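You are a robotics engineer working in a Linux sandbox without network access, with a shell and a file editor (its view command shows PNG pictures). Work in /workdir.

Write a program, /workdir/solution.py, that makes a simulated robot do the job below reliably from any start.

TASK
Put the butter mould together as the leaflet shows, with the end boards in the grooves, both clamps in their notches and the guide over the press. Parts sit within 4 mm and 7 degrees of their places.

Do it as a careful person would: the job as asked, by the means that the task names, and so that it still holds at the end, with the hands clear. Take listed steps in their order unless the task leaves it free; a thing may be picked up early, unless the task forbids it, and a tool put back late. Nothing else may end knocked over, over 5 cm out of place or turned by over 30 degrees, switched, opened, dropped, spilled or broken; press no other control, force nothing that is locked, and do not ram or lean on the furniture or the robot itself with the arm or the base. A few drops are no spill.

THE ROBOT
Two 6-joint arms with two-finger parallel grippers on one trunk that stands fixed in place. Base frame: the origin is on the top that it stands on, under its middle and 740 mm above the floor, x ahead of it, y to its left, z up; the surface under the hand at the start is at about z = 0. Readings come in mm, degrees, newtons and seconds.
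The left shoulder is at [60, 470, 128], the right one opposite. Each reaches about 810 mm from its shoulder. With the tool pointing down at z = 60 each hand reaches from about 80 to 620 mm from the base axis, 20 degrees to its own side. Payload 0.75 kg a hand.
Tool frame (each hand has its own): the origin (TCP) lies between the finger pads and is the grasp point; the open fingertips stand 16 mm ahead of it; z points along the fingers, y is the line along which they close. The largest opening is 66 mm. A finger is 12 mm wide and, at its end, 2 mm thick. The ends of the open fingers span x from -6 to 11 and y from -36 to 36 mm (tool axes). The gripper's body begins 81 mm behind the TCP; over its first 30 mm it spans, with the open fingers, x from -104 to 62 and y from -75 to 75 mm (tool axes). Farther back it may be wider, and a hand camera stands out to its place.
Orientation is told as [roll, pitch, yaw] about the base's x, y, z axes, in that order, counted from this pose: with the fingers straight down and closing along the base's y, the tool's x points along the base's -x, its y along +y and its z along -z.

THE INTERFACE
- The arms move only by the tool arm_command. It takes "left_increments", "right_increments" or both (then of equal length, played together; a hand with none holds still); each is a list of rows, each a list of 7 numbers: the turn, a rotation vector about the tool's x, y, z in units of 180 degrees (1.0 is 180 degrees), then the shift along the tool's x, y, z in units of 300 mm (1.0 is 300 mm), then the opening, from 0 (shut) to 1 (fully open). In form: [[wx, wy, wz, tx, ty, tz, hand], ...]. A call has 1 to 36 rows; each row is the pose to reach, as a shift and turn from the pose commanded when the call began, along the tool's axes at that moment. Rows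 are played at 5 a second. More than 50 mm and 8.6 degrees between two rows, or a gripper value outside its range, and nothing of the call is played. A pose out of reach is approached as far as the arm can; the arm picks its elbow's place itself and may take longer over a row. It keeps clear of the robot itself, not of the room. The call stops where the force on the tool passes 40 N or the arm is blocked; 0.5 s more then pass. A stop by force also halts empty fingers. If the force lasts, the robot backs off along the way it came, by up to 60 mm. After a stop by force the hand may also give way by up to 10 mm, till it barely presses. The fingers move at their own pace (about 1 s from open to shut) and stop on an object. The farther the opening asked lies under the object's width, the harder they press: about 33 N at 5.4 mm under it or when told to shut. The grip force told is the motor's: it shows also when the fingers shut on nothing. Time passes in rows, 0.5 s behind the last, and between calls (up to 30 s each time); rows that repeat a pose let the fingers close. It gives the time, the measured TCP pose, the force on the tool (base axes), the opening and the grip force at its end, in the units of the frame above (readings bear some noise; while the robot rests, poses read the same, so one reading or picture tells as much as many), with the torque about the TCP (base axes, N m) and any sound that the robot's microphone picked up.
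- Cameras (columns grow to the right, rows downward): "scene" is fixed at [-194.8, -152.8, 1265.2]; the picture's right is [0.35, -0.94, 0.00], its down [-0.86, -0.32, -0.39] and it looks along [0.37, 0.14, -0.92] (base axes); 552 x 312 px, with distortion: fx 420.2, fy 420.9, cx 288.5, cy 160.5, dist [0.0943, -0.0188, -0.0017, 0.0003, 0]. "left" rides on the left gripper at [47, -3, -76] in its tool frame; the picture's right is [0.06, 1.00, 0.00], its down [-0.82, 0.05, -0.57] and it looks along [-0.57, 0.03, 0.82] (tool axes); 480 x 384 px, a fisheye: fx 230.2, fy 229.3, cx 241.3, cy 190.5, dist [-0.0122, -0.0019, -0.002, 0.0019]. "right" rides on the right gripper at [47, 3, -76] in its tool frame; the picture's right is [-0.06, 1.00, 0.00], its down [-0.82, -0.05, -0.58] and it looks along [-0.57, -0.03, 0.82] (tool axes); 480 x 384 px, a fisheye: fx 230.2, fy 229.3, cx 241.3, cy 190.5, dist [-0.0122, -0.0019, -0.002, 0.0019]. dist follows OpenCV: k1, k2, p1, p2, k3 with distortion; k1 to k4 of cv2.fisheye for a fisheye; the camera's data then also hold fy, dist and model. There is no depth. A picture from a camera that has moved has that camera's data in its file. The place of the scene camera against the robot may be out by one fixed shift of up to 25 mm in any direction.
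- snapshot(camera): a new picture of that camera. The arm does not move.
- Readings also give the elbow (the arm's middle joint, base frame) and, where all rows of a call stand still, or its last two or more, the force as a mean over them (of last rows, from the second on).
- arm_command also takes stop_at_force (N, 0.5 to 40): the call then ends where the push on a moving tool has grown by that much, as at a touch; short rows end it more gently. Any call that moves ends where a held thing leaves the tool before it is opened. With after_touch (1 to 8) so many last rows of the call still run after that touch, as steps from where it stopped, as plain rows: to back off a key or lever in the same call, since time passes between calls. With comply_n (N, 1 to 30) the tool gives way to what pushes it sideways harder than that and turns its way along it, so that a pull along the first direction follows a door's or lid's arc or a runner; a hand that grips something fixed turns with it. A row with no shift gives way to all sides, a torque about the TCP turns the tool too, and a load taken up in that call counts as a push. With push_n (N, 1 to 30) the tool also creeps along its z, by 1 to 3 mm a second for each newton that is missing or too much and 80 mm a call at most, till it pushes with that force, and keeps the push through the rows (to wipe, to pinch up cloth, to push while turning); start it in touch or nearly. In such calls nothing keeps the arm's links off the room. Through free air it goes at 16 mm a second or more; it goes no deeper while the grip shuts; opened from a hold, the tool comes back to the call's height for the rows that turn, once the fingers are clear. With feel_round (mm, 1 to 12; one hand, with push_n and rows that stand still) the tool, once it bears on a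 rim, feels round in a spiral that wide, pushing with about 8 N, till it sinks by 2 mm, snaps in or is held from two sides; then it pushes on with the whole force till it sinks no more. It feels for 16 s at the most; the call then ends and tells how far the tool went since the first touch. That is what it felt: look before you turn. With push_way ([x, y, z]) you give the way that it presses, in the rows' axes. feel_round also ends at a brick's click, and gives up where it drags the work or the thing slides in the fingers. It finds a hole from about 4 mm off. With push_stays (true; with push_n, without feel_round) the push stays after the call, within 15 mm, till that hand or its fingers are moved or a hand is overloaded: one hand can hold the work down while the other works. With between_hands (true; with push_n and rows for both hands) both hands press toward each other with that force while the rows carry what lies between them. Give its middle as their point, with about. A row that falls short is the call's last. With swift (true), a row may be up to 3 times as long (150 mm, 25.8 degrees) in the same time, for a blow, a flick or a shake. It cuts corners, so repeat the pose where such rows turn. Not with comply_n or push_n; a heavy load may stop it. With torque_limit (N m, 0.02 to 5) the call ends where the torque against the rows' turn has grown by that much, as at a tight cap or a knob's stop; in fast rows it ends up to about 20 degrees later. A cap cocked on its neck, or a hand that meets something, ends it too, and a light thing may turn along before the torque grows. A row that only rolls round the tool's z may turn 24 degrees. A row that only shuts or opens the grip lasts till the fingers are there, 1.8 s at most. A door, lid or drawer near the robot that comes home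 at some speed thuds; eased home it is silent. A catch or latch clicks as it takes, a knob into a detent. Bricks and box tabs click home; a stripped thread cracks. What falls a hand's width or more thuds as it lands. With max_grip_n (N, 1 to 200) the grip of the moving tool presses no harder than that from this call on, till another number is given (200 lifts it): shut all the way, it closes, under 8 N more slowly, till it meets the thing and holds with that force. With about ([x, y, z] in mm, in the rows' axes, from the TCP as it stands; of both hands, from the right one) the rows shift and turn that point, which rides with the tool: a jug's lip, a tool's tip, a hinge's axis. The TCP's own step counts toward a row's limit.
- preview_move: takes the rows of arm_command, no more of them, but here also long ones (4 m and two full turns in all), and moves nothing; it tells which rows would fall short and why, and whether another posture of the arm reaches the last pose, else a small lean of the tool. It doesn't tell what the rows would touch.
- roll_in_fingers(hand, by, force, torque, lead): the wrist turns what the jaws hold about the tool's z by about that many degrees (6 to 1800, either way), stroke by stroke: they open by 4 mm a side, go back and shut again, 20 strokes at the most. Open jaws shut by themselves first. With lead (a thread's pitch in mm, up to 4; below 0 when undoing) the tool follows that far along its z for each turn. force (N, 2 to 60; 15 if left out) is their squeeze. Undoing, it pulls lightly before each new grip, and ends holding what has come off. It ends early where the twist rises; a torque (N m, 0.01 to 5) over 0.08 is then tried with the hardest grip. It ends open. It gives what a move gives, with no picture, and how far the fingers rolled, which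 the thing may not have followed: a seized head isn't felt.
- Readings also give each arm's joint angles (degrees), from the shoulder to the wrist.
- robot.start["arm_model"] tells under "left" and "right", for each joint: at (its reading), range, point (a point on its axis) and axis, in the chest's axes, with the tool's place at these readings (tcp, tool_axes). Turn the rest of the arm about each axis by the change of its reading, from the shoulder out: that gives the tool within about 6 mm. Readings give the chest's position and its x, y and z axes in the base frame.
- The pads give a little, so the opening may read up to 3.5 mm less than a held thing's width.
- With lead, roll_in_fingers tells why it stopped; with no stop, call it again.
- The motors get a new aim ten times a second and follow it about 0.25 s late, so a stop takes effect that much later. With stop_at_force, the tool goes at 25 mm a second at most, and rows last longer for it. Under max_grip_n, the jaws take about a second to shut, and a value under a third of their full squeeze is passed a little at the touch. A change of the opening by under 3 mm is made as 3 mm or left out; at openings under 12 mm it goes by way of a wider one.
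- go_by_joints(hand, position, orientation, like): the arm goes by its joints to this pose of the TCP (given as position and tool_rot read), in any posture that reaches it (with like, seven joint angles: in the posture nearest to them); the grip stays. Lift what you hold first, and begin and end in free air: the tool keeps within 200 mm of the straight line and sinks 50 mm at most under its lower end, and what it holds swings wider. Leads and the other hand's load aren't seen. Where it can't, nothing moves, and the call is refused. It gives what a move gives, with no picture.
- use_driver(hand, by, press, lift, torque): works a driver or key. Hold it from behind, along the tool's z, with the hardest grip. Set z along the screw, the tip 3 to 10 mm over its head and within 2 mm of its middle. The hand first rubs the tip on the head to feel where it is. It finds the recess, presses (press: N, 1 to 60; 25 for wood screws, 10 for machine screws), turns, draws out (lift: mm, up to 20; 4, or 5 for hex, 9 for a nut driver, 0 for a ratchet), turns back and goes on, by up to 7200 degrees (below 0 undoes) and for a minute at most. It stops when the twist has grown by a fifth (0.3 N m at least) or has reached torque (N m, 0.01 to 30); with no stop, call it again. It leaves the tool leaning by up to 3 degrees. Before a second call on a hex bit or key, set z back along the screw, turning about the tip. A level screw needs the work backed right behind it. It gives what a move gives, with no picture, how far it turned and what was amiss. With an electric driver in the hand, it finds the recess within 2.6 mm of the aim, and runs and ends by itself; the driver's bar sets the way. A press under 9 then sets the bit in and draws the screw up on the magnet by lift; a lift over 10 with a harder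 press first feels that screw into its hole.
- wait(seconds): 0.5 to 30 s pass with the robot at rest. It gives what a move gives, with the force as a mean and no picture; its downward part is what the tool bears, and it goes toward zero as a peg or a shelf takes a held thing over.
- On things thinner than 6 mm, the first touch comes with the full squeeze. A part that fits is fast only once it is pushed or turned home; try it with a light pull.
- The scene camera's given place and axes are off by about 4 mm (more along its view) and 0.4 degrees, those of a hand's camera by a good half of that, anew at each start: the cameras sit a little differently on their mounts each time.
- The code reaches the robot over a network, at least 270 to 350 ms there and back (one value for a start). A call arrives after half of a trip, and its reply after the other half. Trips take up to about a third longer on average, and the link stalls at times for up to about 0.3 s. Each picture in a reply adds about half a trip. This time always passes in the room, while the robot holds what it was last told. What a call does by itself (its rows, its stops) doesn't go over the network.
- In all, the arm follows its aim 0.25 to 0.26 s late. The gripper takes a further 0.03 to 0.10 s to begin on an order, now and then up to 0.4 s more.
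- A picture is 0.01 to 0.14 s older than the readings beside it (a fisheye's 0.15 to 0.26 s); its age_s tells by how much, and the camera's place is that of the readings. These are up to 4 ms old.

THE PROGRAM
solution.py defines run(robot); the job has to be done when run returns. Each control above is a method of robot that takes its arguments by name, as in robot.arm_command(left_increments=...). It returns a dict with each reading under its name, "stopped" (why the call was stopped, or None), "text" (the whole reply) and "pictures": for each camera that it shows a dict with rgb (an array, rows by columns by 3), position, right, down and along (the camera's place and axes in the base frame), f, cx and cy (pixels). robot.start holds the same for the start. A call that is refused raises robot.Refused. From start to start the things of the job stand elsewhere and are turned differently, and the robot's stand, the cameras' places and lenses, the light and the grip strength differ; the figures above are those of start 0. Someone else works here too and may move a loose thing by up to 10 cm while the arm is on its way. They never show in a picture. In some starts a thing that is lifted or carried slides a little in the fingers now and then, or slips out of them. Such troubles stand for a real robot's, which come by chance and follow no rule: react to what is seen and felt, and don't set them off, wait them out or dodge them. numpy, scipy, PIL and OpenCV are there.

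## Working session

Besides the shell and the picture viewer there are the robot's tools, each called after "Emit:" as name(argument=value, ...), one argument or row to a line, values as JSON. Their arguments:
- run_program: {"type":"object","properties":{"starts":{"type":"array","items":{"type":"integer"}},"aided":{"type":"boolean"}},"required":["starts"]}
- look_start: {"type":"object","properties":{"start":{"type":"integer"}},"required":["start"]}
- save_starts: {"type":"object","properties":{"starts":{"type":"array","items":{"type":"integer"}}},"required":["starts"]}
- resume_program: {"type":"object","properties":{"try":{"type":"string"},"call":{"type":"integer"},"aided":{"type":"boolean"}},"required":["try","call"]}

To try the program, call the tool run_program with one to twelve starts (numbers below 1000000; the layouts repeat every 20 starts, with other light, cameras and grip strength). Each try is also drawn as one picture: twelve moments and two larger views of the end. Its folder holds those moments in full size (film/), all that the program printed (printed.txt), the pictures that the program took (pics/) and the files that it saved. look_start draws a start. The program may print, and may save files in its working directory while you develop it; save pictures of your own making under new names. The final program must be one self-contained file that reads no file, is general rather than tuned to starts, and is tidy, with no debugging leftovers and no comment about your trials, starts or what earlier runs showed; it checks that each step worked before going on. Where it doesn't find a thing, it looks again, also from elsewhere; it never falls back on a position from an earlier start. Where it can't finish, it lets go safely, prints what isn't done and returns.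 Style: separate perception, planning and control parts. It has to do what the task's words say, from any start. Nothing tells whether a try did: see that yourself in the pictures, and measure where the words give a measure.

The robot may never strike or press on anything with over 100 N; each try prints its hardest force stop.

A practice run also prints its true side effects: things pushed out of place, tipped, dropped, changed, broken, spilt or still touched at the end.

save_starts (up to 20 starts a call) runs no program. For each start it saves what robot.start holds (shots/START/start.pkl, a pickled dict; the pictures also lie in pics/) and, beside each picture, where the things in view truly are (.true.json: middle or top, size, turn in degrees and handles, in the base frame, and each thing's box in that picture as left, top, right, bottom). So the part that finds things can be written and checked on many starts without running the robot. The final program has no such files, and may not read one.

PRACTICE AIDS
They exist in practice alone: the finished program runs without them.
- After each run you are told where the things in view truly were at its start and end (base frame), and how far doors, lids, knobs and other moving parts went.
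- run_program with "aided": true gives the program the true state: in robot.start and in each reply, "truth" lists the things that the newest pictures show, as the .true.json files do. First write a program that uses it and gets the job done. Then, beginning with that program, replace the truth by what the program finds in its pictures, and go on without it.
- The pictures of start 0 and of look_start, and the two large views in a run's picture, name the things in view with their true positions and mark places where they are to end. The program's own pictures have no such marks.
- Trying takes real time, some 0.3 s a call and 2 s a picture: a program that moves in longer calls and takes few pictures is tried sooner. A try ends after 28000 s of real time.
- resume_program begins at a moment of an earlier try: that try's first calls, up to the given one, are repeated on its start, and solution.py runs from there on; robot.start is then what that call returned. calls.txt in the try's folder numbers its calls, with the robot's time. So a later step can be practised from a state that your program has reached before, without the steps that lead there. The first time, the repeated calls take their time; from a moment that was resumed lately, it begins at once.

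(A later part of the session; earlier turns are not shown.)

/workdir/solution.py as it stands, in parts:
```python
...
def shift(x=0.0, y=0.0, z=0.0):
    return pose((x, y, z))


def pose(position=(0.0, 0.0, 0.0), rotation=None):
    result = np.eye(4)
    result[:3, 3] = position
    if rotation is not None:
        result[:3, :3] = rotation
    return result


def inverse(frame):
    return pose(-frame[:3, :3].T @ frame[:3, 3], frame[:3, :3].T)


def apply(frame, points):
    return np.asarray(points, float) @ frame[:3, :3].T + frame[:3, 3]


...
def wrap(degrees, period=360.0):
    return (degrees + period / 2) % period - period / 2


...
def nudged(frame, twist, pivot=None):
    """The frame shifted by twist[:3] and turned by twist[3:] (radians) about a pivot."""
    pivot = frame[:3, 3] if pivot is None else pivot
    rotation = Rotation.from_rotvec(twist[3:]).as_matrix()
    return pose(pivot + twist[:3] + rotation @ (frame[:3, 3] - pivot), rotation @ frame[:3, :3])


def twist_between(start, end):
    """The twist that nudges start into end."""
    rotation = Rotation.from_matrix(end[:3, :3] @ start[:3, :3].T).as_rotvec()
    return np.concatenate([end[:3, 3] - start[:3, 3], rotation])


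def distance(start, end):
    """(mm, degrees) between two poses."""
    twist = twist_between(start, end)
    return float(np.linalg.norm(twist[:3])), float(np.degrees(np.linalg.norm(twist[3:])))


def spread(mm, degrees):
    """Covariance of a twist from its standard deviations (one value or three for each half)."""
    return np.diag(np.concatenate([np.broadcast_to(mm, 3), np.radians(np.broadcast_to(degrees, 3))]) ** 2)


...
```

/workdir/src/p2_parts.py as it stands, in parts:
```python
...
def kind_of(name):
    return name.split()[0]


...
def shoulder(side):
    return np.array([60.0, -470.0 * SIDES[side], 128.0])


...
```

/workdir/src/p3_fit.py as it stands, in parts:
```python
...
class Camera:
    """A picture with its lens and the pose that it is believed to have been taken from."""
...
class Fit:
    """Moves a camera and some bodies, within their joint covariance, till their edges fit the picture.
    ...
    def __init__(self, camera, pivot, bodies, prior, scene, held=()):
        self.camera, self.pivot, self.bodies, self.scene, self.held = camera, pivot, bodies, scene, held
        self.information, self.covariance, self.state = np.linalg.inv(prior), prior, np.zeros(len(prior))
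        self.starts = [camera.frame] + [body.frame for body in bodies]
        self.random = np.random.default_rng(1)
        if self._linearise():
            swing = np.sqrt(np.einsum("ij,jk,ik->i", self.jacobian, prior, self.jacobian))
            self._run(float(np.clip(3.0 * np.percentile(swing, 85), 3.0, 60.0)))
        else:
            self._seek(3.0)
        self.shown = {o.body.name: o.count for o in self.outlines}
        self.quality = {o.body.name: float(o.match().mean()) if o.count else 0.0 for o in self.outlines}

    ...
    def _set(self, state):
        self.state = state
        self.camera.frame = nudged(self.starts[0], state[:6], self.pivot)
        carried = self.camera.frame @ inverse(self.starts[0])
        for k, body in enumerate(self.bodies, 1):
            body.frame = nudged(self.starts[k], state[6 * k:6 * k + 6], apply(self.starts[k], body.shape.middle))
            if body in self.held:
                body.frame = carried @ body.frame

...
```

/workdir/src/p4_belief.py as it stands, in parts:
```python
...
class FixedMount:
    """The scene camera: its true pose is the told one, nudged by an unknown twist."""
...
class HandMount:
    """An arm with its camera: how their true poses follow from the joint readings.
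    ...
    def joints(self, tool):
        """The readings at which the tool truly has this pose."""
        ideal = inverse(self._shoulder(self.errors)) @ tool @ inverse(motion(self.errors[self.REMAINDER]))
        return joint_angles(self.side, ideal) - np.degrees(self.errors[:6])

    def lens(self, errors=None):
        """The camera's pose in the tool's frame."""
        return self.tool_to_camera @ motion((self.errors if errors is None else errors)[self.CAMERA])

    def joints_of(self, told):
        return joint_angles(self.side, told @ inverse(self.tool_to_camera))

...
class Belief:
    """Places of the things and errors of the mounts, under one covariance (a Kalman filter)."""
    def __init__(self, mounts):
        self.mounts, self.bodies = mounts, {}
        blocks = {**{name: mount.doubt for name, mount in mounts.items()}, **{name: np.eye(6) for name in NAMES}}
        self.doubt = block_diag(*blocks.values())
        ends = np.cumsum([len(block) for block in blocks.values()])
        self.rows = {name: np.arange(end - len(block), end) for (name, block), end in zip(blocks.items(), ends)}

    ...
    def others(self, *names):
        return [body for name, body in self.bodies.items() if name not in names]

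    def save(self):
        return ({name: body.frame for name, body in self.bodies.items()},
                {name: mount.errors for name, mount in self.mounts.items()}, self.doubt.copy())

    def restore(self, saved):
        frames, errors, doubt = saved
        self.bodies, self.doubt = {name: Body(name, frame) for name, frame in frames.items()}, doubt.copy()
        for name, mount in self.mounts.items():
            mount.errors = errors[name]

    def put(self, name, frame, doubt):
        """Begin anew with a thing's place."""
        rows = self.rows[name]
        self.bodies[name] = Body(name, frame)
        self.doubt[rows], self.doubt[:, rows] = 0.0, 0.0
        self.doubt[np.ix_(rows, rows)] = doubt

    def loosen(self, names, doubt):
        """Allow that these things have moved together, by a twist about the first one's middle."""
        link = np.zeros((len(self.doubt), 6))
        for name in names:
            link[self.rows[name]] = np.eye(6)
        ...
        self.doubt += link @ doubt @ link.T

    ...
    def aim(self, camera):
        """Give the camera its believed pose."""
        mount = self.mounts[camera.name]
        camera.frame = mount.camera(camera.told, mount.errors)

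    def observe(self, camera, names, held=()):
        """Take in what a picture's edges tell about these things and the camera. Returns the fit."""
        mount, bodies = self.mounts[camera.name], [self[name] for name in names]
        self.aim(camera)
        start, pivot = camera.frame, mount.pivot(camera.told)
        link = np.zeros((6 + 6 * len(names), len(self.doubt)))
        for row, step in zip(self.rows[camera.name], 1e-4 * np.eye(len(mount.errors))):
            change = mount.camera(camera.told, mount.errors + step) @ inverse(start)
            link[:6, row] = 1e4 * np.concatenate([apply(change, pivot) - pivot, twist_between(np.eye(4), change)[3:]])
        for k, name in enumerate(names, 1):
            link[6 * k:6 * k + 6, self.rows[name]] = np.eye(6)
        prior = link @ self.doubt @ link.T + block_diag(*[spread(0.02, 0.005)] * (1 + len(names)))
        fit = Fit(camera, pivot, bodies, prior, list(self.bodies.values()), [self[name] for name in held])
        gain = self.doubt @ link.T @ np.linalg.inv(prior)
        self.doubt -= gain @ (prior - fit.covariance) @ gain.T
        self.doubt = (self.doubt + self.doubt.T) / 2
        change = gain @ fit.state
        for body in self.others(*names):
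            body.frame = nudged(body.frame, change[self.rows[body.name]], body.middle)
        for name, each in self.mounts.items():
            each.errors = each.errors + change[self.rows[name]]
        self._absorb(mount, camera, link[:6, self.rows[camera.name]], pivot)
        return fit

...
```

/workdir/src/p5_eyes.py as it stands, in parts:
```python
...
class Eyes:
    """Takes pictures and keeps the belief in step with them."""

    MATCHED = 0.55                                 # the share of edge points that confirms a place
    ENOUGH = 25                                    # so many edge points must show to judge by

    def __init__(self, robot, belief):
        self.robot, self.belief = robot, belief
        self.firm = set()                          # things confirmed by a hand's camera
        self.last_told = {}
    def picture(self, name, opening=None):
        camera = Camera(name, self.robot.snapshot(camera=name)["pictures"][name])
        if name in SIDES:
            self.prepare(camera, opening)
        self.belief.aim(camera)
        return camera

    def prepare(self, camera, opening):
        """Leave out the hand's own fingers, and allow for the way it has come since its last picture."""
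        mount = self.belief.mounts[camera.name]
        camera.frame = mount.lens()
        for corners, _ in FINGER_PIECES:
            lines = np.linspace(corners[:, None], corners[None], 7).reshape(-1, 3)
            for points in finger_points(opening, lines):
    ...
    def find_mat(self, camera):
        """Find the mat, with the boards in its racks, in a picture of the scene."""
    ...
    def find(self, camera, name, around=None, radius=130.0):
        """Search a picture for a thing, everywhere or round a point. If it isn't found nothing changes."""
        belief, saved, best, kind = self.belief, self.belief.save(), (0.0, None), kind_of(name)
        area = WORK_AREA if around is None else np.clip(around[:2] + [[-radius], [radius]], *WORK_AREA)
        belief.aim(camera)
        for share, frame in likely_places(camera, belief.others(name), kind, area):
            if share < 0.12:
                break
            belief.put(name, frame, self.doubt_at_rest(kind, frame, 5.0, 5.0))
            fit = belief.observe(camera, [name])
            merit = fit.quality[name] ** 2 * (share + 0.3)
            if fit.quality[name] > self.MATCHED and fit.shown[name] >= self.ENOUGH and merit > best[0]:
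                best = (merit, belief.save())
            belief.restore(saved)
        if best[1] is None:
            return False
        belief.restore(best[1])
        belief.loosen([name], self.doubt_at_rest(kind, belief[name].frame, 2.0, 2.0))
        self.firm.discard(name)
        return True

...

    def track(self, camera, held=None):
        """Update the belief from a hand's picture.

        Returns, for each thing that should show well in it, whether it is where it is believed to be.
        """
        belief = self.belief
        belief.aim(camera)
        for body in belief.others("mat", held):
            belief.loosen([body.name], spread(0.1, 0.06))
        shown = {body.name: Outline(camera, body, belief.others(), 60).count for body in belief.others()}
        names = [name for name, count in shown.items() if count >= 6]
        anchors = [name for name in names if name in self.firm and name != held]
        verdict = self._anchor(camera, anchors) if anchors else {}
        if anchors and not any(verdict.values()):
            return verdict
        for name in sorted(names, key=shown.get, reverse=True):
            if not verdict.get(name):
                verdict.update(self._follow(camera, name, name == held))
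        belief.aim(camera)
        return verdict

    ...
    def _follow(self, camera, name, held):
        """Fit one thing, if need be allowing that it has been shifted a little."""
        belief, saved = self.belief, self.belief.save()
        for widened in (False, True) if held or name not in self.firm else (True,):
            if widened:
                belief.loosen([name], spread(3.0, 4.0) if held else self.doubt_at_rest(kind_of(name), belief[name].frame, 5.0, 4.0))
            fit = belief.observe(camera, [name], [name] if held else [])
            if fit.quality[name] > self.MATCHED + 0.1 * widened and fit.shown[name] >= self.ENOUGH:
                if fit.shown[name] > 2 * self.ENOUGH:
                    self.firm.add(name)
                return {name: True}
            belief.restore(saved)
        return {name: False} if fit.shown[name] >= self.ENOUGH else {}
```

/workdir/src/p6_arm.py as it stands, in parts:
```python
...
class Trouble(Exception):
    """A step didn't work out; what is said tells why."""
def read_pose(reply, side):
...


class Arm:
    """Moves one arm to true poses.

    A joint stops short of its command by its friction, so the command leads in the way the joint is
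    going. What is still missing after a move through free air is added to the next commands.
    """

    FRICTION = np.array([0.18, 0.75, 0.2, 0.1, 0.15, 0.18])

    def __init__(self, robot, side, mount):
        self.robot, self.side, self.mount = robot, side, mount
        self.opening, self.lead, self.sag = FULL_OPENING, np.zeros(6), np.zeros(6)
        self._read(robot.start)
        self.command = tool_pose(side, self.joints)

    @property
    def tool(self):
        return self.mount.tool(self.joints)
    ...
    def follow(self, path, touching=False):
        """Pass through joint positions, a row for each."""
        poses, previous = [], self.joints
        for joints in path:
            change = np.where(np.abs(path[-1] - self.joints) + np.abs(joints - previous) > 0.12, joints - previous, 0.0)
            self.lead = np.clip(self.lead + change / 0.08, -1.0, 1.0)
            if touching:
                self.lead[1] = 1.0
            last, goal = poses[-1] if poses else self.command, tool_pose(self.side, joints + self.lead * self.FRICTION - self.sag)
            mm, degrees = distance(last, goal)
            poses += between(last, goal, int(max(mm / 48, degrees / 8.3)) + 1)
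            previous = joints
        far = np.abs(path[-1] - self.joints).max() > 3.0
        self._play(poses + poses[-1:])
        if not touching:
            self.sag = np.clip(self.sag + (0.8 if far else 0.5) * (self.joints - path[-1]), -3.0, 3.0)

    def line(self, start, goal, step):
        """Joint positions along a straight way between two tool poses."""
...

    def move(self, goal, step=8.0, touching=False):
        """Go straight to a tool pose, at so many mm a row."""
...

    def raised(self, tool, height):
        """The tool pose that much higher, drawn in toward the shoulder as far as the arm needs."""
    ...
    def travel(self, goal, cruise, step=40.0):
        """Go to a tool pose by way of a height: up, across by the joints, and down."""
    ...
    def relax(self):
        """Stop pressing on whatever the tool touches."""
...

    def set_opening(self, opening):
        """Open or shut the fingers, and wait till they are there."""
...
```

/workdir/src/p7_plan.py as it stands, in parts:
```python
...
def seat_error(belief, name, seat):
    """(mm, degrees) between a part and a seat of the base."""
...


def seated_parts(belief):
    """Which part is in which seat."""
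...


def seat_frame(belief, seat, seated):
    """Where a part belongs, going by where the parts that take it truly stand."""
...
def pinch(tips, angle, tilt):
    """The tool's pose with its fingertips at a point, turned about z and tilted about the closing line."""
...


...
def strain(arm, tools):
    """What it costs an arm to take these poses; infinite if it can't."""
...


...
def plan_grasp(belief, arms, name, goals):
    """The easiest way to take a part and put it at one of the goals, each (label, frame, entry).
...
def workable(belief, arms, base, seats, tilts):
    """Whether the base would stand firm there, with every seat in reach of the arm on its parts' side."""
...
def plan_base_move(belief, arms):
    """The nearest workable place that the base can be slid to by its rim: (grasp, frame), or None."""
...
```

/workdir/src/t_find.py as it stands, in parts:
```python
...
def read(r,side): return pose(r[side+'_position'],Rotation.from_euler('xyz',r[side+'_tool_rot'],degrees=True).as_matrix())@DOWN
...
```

```bash
cd /workdir; python3 - <<'E'
import re
s=open('src/p3_fit.py').read()
s=s.replace('''        self.starts = [camera.frame] + [body.frame for body in bodies]
''','''        self.starts = [camera.frame] + [body.frame for body in bodies]
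        self.grips = [inverse(camera.frame) @ body.frame for body in held]
''')
s=s.replace('''        for k, body in enumerate(self.bodies, 1):
            body.frame = nudged(''','''        for body, grip in zip(self.held, self.grips):
            body.frame = self.camera.frame @ grip
        for k, body in enumerate(self.bodies, 1):
            body.frame = nudged(''')
open('src/p3_fit.py','w').write(s)
s=open('src/p4_belief.py').read()
s=s.replace('''        self.mounts, self.bodies = mounts, {}
''','''        self.mounts, self.bodies = mounts, {}
        self.held = {}                             # for a hand: (name, pose in its camera's frame)
''')
s=s.replace('''self.mounts.items()}, self.doubt.copy())''','''self.mounts.items()}, dict(self.held), self.doubt.copy())''')
s=s.replace('''        frames, errors, doubt = saved
''','''        frames, errors, held, doubt = saved
        self.held = dict(held)
''')
s=s.replace('''        """Give the camera its believed pose."""
        mount = self.mounts[camera.name]
        camera.frame = mount.camera(camera.told, mount.errors)

    def observe(self, camera, names, held=()):''','''        """Give the camera, and what its hand holds, the believed pose."""
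        mount = self.mounts[camera.name]
        camera.frame = mount.camera(camera.told, mount.errors)
        if camera.name in self.held:
            name, grip = self.held[camera.name]
            self[name].frame = camera.frame @ grip

    def observe(self, camera, names):''')
s=s.replace('''        fit = Fit(camera, pivot, bodies, prior, list(self.bodies.values()), [self[name] for name in held])
''','''        held = [self[self.held[camera.name][0]]] if camera.name in self.held else []
        fit = Fit(camera, pivot, bodies, prior, self.others(), held)
        for body in held:
            self.held[camera.name] = (body.name, inverse(camera.frame) @ body.frame)
''')
open('src/p4_belief.py','w').write(s)
s=open('src/p5_eyes.py').read()
s=s.replace("def track(self, camera, held=None):","def track(self, camera):")
s=s.replace('''        belief.aim(camera)
        for body in belief.others("mat", held):
            belief.loosen([body.name], spread(0.1, 0.06))
''','''        belief.aim(camera)
        held = belief.held.get(camera.name, [None])[0]
        for body in belief.others("mat"):
            belief.loosen([body.name], spread(0.1, 0.06))
        if held:
            axes = np.kron(np.eye(2), (camera.frame @ inverse(belief.mounts[camera.name].lens()))[:3, :3])
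            roll = 1.2 if kind_of(held) in ("press", "guide") else 0.25
            belief.put(held, belief[held].frame, axes @ spread((1.5, 1.0, 1.5), (roll, 1.5, 1.2)) @ axes.T)
''')
s=s.replace("belief.observe(camera, [name], [name] if held else [])","belief.observe(camera, [name])")
open('src/p5_eyes.py','w').write(s)
s=open('src/p6_arm.py').read()
s=s.replace('''            change = np.where(np.abs(path[-1] - self.joints) + np.abs(joints - previous) > 0.12, joints - previous, 0.0)
''','''            change = np.where(moving, joints - previous, 0.0)
''')
s=s.replace('''        poses, previous = [], self.joints
''','''        poses, previous = [], self.joints
        moving = np.abs(np.array(path) - self.joints).max(0) > self.SMALLEST
''')
s=s.replace('''0.15, 0.18])
''','''0.15, 0.18])
    SMALLEST = np.array([0.07, 0.3, 0.12, 0.12, 0.12, 0.12])
''')
open('src/p6_arm.py','w').write(s)
E
cat > src/p8_job.py <<'E'
# ======================================================================================
# Planning: the job, step by step
# ======================================================================================

class Job:
    def __init__(self, robot):
        start = robot.start
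        mounts = {side: HandMount(side, inverse(read_pose(start, side)) @ Camera(side, start["pictures"][side]).told)
                  for side in SIDES}
        self.belief = Belief({"scene": FixedMount(), **mounts})
        self.eyes = Eyes(robot, self.belief)
        self.arms = {side: Arm(robot, side, mounts[side]) for side in SIDES}
        self.camera = None                         # the newest picture of a hand

    # ---- getting about

    def hold_of(self, arm):
        """The pose of what an arm holds, in its tool's frame."""
        return arm.mount.lens() @ self.belief.held[arm.side][1]

    def go(self, arm, goal):
        """Take an arm to a tool pose, passing over everything, with the other arm out of the way."""
        for other in self.arms.values():
            if other is not arm:
                self.park(other)
        self.cross(arm, goal)

    def cross(self, arm, goal):
        name, below = self.belief.held.get(arm.side, [None])[0], FINGERTIP + 4
        if name:
            points = apply(self.hold_of(arm), self.belief[name].shape.corners)
            below = max(-(points @ tool[2, :3]).min() for tool in (arm.tool, goal))
        tops = [apply(body.frame, body.shape.corners)[:, 2].max() for body in self.belief.others(name)]
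        near = np.linalg.norm((goal - arm.tool)[:2, 3]) < 20 and distance(arm.tool, goal)[1] < 12
        arm.travel(goal, 0.0 if near else max(tops + [115.0]) + below + 22, 30.0 if name else 42.0)

    def park(self, arm):
        goal = pose(shoulder(arm.side) + (260, 20 * SIDES[arm.side], 110)) @ DOWN
        if distance(arm.tool, goal)[0] > 60:
            self.cross(arm, goal)

    # ---- looking

    def look(self, arm):
        """Take a picture with a hand; tells for each thing in view whether it is where it is believed."""
        self.camera = self.eyes.picture(arm.side, arm.width)
        arm.joints = arm.mount.joints_of(self.camera.told)
        return self.eyes.track(self.camera)

    def viewpoint(self, spot, range_, swing=0.0, arms=None):
        """An arm and a tool pose from which the hand's camera looks at a spot."""
        options = []
        for arm, tilt, yaw in itertools.product(arms or self.arms.values(), range(0, -41, -10), (0, -30, 30)):
            away = spot - shoulder(arm.side)
            tool = pinch((0, 0, 0), math.degrees(math.atan2(away[1], away[0])) + swing + yaw, tilt)
            tool = pose(spot - apply(tool, (47 - 0.2 * range_, 0, range_ - 76))) @ tool
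            if tool[2, 3] > 140:
                options.append((strain(arm, [tool]) + (tilt / 20) ** 2 + abs(yaw) / 30 + np.linalg.norm(away) / 100, arm, tool))
        cost, arm, tool = min(options, key=lambda option: option[0], default=(np.inf, None, None))
        return (arm, tool) if cost < np.inf else None

    def inspect(self, spot, range_=250.0, swing=0.0, arms=None):
        view = self.viewpoint(np.array(spot, float), range_, swing, arms)
        if view is None:
            return {}
        view[0].opening = FULL_OPENING
        self.go(*view)
        return self.look(view[0])

    def survey(self):
        """Find the mat and what else shows in the scene camera, with the arms out of its way."""
        for arm in self.arms.values():
            self.park(arm)
        for _ in range(3):
            camera = self.eyes.picture("scene")
            if "mat" in self.belief.bodies or self.eyes.find_mat(camera):
                for name in NAMES:
                    if name not in self.belief.bodies:
                        self.eyes.find(camera, name)
                return
        raise Trouble("the mat can't be found")

    def find_again(self, name):
        """Search for a thing: in the newest picture, from the scene camera, then from all round."""
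        belief, eyes = self.belief, self.eyes
        last = belief[name].middle if name in belief.bodies else None
        if last is not None and self.camera is not None and eyes.find(self.camera, name, last, 150.0):
            return
        for arm in self.arms.values():
            self.park(arm)
        if eyes.find(eyes.picture("scene"), name):
            return
        spots = [apply(belief["mat"].frame, (x, y, 0)) for y in (0, -270, 270) for x in (-90, 90)]
        for spot in ([] if last is None else [last]) + spots:
            if self.inspect(spot, 290.0) and eyes.find(self.camera, name):
                return
        raise Trouble(f"the {name} can't be found")

    def disturb(self, name):
        """Allow that a touch has shifted a thing; for a part in the mould, the whole mould."""
        belief = self.belief
        mould = ["base"] + list(seated_parts(belief).values())
        if name not in mould:
            belief.loosen([name], spread(1.5, 1.5))
            return
        belief.loosen(mould, spread((1.2, 1.2, 0.3), (0.25, 0.25, 0.7)))
        for part in mould[1:]:
            belief.loosen([part], spread((0.4, 0.4, 0.1), 0.15))

    # ---- taking and letting go

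    def approach(self, name, plan):
        """Bring a hand over a thing and see it there. plan() gives the grasp first, with whatever else."""
        for _ in range(5):
            if name not in self.belief.bodies:
                self.find_again(name)
            planned = plan()
            if planned is None:
                raise Trouble(f"there is no way to take the {name}")
            grasp, believed = planned[0], self.belief[name].frame
            grasp.arm.opening = FULL_OPENING
            self.go(grasp.arm, self.above(name, grasp, 34.0))
            if not self.look(grasp.arm).get(name):
                self.find_again(name)
            elif np.all(np.array(distance(believed, self.belief[name].frame)) < 12.0):
                return planned
        raise Trouble(f"the {name} can't be seen well enough")

    def above(self, name, grasp, gap=None):
        """The tool's pose for a grasp, or with the fingertips a gap over the thing."""
        body = self.belief[name]
        tool = body.frame @ grasp.hold
        rise = 0.0 if gap is None else apply(body.frame, body.shape.corners)[:, 2].max() + gap - apply(tool, (0, 0, FINGERTIP))[2]
        return grasp.arm.raised(tool, rise) if rise > 0 else tool

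    def take(self, name, grasp):
        """From over a thing: come down round it and shut the fingers on it."""
        arm, belief = grasp.arm, self.belief
        arm.opening = grasp.opening
        arm.move(self.above(name, grasp, 12.0))
        if not self.look(arm).get(name):
            raise Trouble(f"the {name} is no longer under the hand")
        if np.linalg.norm((self.above(name, grasp) - arm.tool)[:2, 3]) > 2.0:
            arm.move(self.above(name, grasp, 8.0))
        goal = self.above(name, grasp)
        for _ in range(4):
            arm.move(goal, 6.0)
            miss = inverse(goal) @ arm.tool
            if np.all(np.abs(miss[:3, 3]) < (2.5, 1.0, 1.2)) and distance(goal, arm.tool)[1] < 0.7:
                break
        if np.abs(miss[:3, 3]).max() > 5.0:
            raise Trouble(f"the fingers don't get down round the {name}")
        grip = inverse(arm.tool) @ belief[name].frame
        arm.set_opening(0.0)
        if not -5.0 < arm.width - grasp.width < 2.5:
            raise Trouble(f"the fingers have shut to {arm.width:.0f} mm, not on the {name}")
        belief.held[arm.side] = (name, inverse(arm.mount.lens()) @ shift(y=-(grip @ grasp.hold)[1, 3]) @ grip)

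    def let_go(self, arm, room=11.0):
        """Open the fingers a little and draw them up off whatever is between them."""
        belief = self.belief
        arm.relax()
        if arm.side in belief.held:
            name, frame = belief.held[arm.side][0], arm.tool @ self.hold_of(arm)
            del belief.held[arm.side]
            belief.put(name, frame, spread(1.5, 1.5))
            self.eyes.firm.discard(name)
        arm.set_opening(min(max(arm.width + room, arm.opening), FULL_OPENING))
        arm.move(arm.raised(arm.tool, 42.0), 7.0)
        arm.opening = FULL_OPENING

    # ---- the base

    def settle_base(self):
        """See that the base stands firmly on the mat and in reach; if not, slide it there."""
        belief = self.belief
        for _ in range(4):
            if "base" not in belief.bodies:
                self.find_again("base")
            if not self.inspect(belief["base"].middle + (30, 0, 0), 270.0).get("base"):
                self.find_again("base")
            elif workable(belief, self.arms, belief["base"].frame, SEATS, (0, -18, 18)):
                return
            else:
                self.slide_base()
        raise Trouble("the base can't be brought to a good place")

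    def slide_base(self):
        grasp, goal = self.approach("base", lambda: plan_base_move(self.belief, self.arms))
        arm = grasp.arm
        self.take("base", grasp)
        goal = goal @ inverse(self.hold_of(arm))
        arm.follow(arm.line(arm.tool, shift(z=2.0) @ goal, 5.0) + [arm.mount.joints(goal)])
        arm.move(goal, 2.0)
        self.let_go(arm, 9.0)
        self.belief.loosen(["base"], spread(3.0, 3.0))

    # ---- the parts

    def fit_part(self, name):
        """Take a part and put it into a free seat of its kind."""
        belief, kind = self.belief, kind_of(name)
        seated = seated_parts(belief)
        seats = [seat for seat in SEATS if kind_of(seat) == kind and seat not in seated]

        def plan():
            goals = [(seat, seat_frame(belief, seat, seated), HANDLING[kind].entry) for seat in seats]
            return plan_grasp(belief, self.arms.values(), name, goals)

        grasp, seat, half = self.approach(name, plan)
        arm = grasp.arm
        self.take(name, grasp)
        arm.move(arm.raised(arm.tool, LIFT), 6.0)
        self.check_hold(arm, name)
        self.put_in(arm, name, lambda: seat_frame(belief, seat, seated) @ half)
        self.let_go(arm)
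        self.disturb("base")
        arm.move(arm.raised(arm.tool, 15.0))
        self.look(arm)
        print(f"{name}: %.1f mm and %.1f degrees from its seat" % seat_error(belief, name, seat))

    def check_hold(self, arm, name):
        verdict = self.look(arm)
        if arm.width < HANDLING[kind_of(name)].width - 6.0:
            raise Trouble(f"the {name} has slipped out")
        return verdict

    def put_in(self, arm, name, place):
        """Line a held part up over its place (a function that gives its frame) and lower it home."""
        handling, shape = HANDLING[kind_of(name)], self.belief[name].shape
        corners = np.array([(x, y, 0) for x in shape.corners[:, 0][[shape.corners[:, 0].argmin(), shape.corners[:, 0].argmax()]]
                            for y in (shape.low[1], shape.high[1])])

        def tool(height):
            return place() @ shift(z=height) @ inverse(self.hold_of(arm))

        def offsets():
            return apply(inverse(place()) @ arm.tool @ self.hold_of(arm), corners) - corners

        self.go(arm, arm.raised(tool(handling.entry + HOVER), 8.0))
        self.check_hold(arm, name)
        for _ in range(5):
            arm.move(tool(handling.entry + 12.0), 4.0)
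            self.check_hold(arm, name)
            for height in (9.0, 8.0, 7.0, 6.0, 6.0, 6.0, 6.0):
                arm.move(tool(handling.entry + height), 3.0)
                if np.all(np.abs(offsets()[:, :2]).max(0) < handling.play):
                    break
            arm.move(tool(max(handling.entry - 12.0, -3.0)), 3.0, touching=True)
            if offsets()[:, 2].mean() < handling.entry - 5.0:
                for push in (3.0, 8.0, 14.0):
                    if offsets()[:, 2].mean() > 1.2 or push < 4.0:
                        arm.move(tool(-push), 4.0, touching=True)
                if offsets()[:, 2].mean() < 2.5:
                    return
            arm.move(tool(handling.entry + HOVER), 5.0)
            self.disturb("base")
        raise Trouble(f"the {name} doesn't go in")

    def run(self):
        self.survey()
        self.settle_base()
        for name in NAMES[2:]:
            self.fit_part(name)
        for arm in self.arms.values():
            self.park(arm)


def run(robot):
    try:
        Job(robot).run()
    except Trouble as trouble:
        print("Not done:", trouble)
E
cat > src/wrap.py <<'E'


# ---- development wrapper
import pickle, time, traceback
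_run = run
class _Log:
    def __init__(s, robot): s.r = robot; s.start = robot.start; s.log = [("start", {}, robot.start)]; s.Refused = robot.Refused; s.t = 0
    def __getattr__(s, k):
        def f(**kw):
            r = getattr(s.r, k)(**kw); s.log.append((k, kw, r)); s.t = r.get("time", s.t)
            if r.get("stopped") or "out of reach" in r.get("text", ""): print("   TEXT", r["text"][:300].replace("\n", " | "))
            return r
        return f
def _trace(L):
    np.set_printoptions(precision=1, suppress=True, linewidth=200)
    look, follow, opening = Job.look, Arm.follow, Arm.set_opening
    def tlook(self, arm):
        before = arm.tool; v = look(self, arm); B = self.belief
        L.views.append((len(L.log) - 1, B.save(), arm.width))
        h = ""
        if arm.side in B.held:
            n = B.held[arm.side][0]; g = inverse(self.hold_of(arm)); h = f"hold {g[:3,3]} {Rotation.from_matrix((g@inverse(DOWN))[:3,:3]).as_euler('xyz',degrees=True)}"
        print(f"  #{len(L.log)-1} v{len(L.views)-1} t{L.t:.0f} look {arm.side} d{twist_between(before,arm.tool)[:3]}", " ".join((k if x else k.upper()).replace(" ","") for k, x in v.items()), h, flush=True)
        return v
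    def tfollow(self, path, touching=False):
        follow(self, path, touching); t = twist_between(self.mount.tool(path[-1]), self.tool); r = L.log[-1][2]
        print(f"    #{len(L.log)-1} {self.side[0]} n{len(path)}{'T' if touching else ''} at{self.tool[:3,3]} miss{t[:3]}{np.degrees(t[3:])} F{np.array(r[self.side+'_wrist_force'])} w{self.width}", flush=True)
    def topen(self, o):
        opening(self, o); print(f"    #{len(L.log)-1} opening {o:.0f} -> {self.width} f{L.log[-1][2][self.side+'_gripper_force']} at{self.tool[:3,3]}")
    Job.look, Arm.follow, Arm.set_opening = tlook, tfollow, topen
    for name in ("fit_part", "find_again", "slide_base", "put_in", "take", "stand_up", "set_aside", "recover"):
        if hasattr(Job, name):
            def make(name, f):
                def g(self, *a, **k):
                    print("==", name, [x for x in a if isinstance(x, str)], flush=True); return f(self, *a, **k)
                return g
            setattr(Job, name, make(name, getattr(Job, name)))
def run(robot):
    L = _Log(robot); L.views = []; _trace(L)
    try:
        _run(L)
    except Exception:
        traceback.print_exc(file=__import__("sys").stdout)
    finally:
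        if not getattr(robot, "replay", False): pickle.dump((L.log, L.views), open("log.pkl", "wb"))
E
cat > build.sh <<'E'
#!/bin/bash
cd /workdir; cat src/p[0-9]_*.py > solution.py; [ "$1" = final ] || cat src/wrap.py >> solution.py; python3 -c "import ast;ast.parse(open('solution.py').read())"; wc -l solution.py
E
chmod +x build.sh; ./build.sh
```

```text
1638 solution.py
```

Emit:
run_program(
  starts=[15],
  aided=true,
)

```text
start 15: the program ran to its end; ended at 152 s after 78 calls; force stops 0; side effects: none; picture: runs/008_start15/film.png
truly, at the start (base frame, mm): butter mould base middle [227.0, 9.0, 22.0], turned 7.0 degrees; long mould side middle [290.0, 160.0, 48.0], turned 180.0 degrees; mould end board middle [245.0, -175.0, 44.0], turned -90.0 degrees; mould clamp middle [309.0, -315.0, 19.0], turned 78.0 degrees; long mould side middle [290.0, 235.0, 48.0], turned 0.0 degrees; mould end board middle [245.0, -240.0, 44.0], turned -90.0 degrees; mould clamp middle [159.0, -178.0, 19.0], turned 162.0 degrees; butter press middle [437.0, 276.0, 60.0], turned 88.0 degrees; press guide middle [452.0, -39.0, 25.0], turned 16.0 degrees; butter mould board middle [345.0, -5.0, 12.0], turned -90.0 degrees; butter mould leaflet middle [639.0, 28.0, 133.0], turned -86.0 degrees
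truly, at the end (base frame, mm): butter mould base middle [269.0, 8.0, 22.0], turned 4.0 degrees; long mould side middle [265.0, 49.0, 62.0], turned -176.0 degrees; mould end board middle [245.0, -175.0, 44.0], turned -90.0 degrees; mould clamp middle [309.0, -315.0, 19.0], turned 78.0 degrees; long mould side middle [271.0, -34.0, 62.0], turned 5.0 degrees; mould end board middle [245.0, -240.0, 44.0], turned -90.0 degrees; mould clamp middle [159.0, -178.0, 19.0], turned 162.0 degrees; butter press middle [437.0, 276.0, 59.0], turned 88.0 degrees; press guide middle [452.0, -39.0, 25.0], turned 16.0 degrees; butter mould board middle [345.0, -5.0, 12.0], turned -90.0 degrees; butter mould leaflet middle [639.0, 28.0, 133.0], turned -86.0 degrees
  -0.1  0.3] F[ 0.8 -0.9 -4.3] w13.2
    #65 l n1 at[265.4 -32.5 112.3] miss[ 0.9 -0.3  2.4][-0.3 -0.2 -0.1] F[  5.7 -12.6  -0.8] w13.2
    #66 l n2 at[265.1 -32.4 112.4] miss[ 0.6 -0.2  3.5][-0.2 -0.2 -0.3] F[  5.9 -13.5   0.4] w13.2
    #67 l n2 at[264.3 -32.8 109.8] miss[-0.2 -0.5  1.9][-0.3 -0.2 -0.2] F[  5.9 -11.7   0.9] w13.2
    #68 l n1 at[262.9 -32.4 109.8] miss[-1.6 -0.1  1.9][-0.1 -0.1 -0.1] F[ 1.9 -5.3 -1.8] w13.2
    #69 l n1 at[264.2 -31.7 110. ] miss[-0.3  0.6  2.1][-0.1 -0.1  0.1] F[-2.1  6.5 -4.2] w13.2
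    #70 l n7T at[265.7 -34.9  94.7] miss[ 1.1 -1.6  4.8][-0.1 -0.   0.1] F[-2.3  3.4 11.8] w13.4
    #71 l n2T at[265.7 -34.9  94.6] miss[ 1.1 -1.6  4.7][-0.1 -0.   0.2] F[-1.4  1.3 11.6] w13.4
    #72 l n3T at[265.7 -35.3  94.4] miss[ 1.1 -1.7  9.5][-0.4 -0.1  0.2] F[ 0.9 -1.3 18.8] w13.4
    #73 l n4T at[265.7 -36.1  94. ] miss[ 1.  -2.2 15.1][-1.2 -0.4  0.1] F[-0.2 -0.2 24.1] w13.9
    #75 opening 25 -> 24.6 f0.0 at[265.6 -35.9  93.9]
    #76 l n7 at[266.6 -35.7 132.5] miss[ 0.9  0.1 -3.3][0.4 0.2 0.1] F[ 3.8 -4.  -1.4] w24.6
    #77 l n2 at[266.5 -36.2 147.8] miss[-0.1 -0.5  0.3][-0.2 -0.1 -0.1] F[-1.5  4.6 -4.5] w65.9
  #78 v16 t151 look left d[0.6 0.5 0.2] mat SIDE1 end1 end2 base clamp1 guide side2 
side 2: 3.8 mm and 0.6 degrees from its seat
== fit_part ['end 1']
Traceback (most recent call last):
  File "solution.py", line 1634, in run
    _run(L)
    ~~~~^^^
  File "solution.py", line 1591, in run
    Job(robot).run()
    ~~~~~~~~~~~~~~^^
  File "solution.py", line 1584, in run
    self.fit_part(name)
    ~~~~~~~~~~~~~^^^^^^
  File "solution.py", line 1628, in g
    print("==", name, [x for x in a if isinstance(x, str)], flush=True); return f(self, *a, **k)
                                                                                ~^^^^^^^^^^^^^^^
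  File "solution.py", line 1530, in fit_part
    grasp, seat, half = self.approach(name, plan)
                        ~~~~~~~~~~~~~^^^^^^^^^^^^
  File "solution.py", line 1437, in approach
    planned = plan()
  File "solution.py", line 1527, in plan
    goals = [(seat, seat_frame(belief, seat, seated), HANDLING[kind].entry) for seat in seats]
                    ~~~~~~~~~~^^^^^^^^^^^^^^^^^^^^^^
  File "solution.py", line 1188, in seat_frame
    near, far = top("side -y", frame[0, 3]), top("side +y", -frame[0, 3])
                ~~~^^^^^^^^^^^^^^^^^^^^^^^^
  File "solution.py", line 1185, in top
    body = belief[seated[other]]
                  ~~~~~~^^^^^^^
KeyError: 'side -y'
```

```bash
cd /workdir && ls && wc -l src/p*.py src/wrap.py && cat build.sh
```

```text
build.sh
old
pics
runs
shots
solution.py
src
start0
view
   16 src/p0_head.py
  219 src/p1_geom.py
  134 src/p2_parts.py
  276 src/p3_fit.py
  160 src/p4_belief.py
  207 src/p5_eyes.py
  117 src/p6_arm.py
  191 src/p7_plan.py
  273 src/p8_job.py
   14 src/plot.py
   45 src/wrap.py
 1652 total
#!/bin/bash
cd /workdir; cat src/p[0-9]_*.py > solution.py; [ "$1" = final ] || cat src/wrap.py >> solution.py; python3 -c "import ast;ast.parse(open('solution.py').read())"; wc -l solution.py
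```

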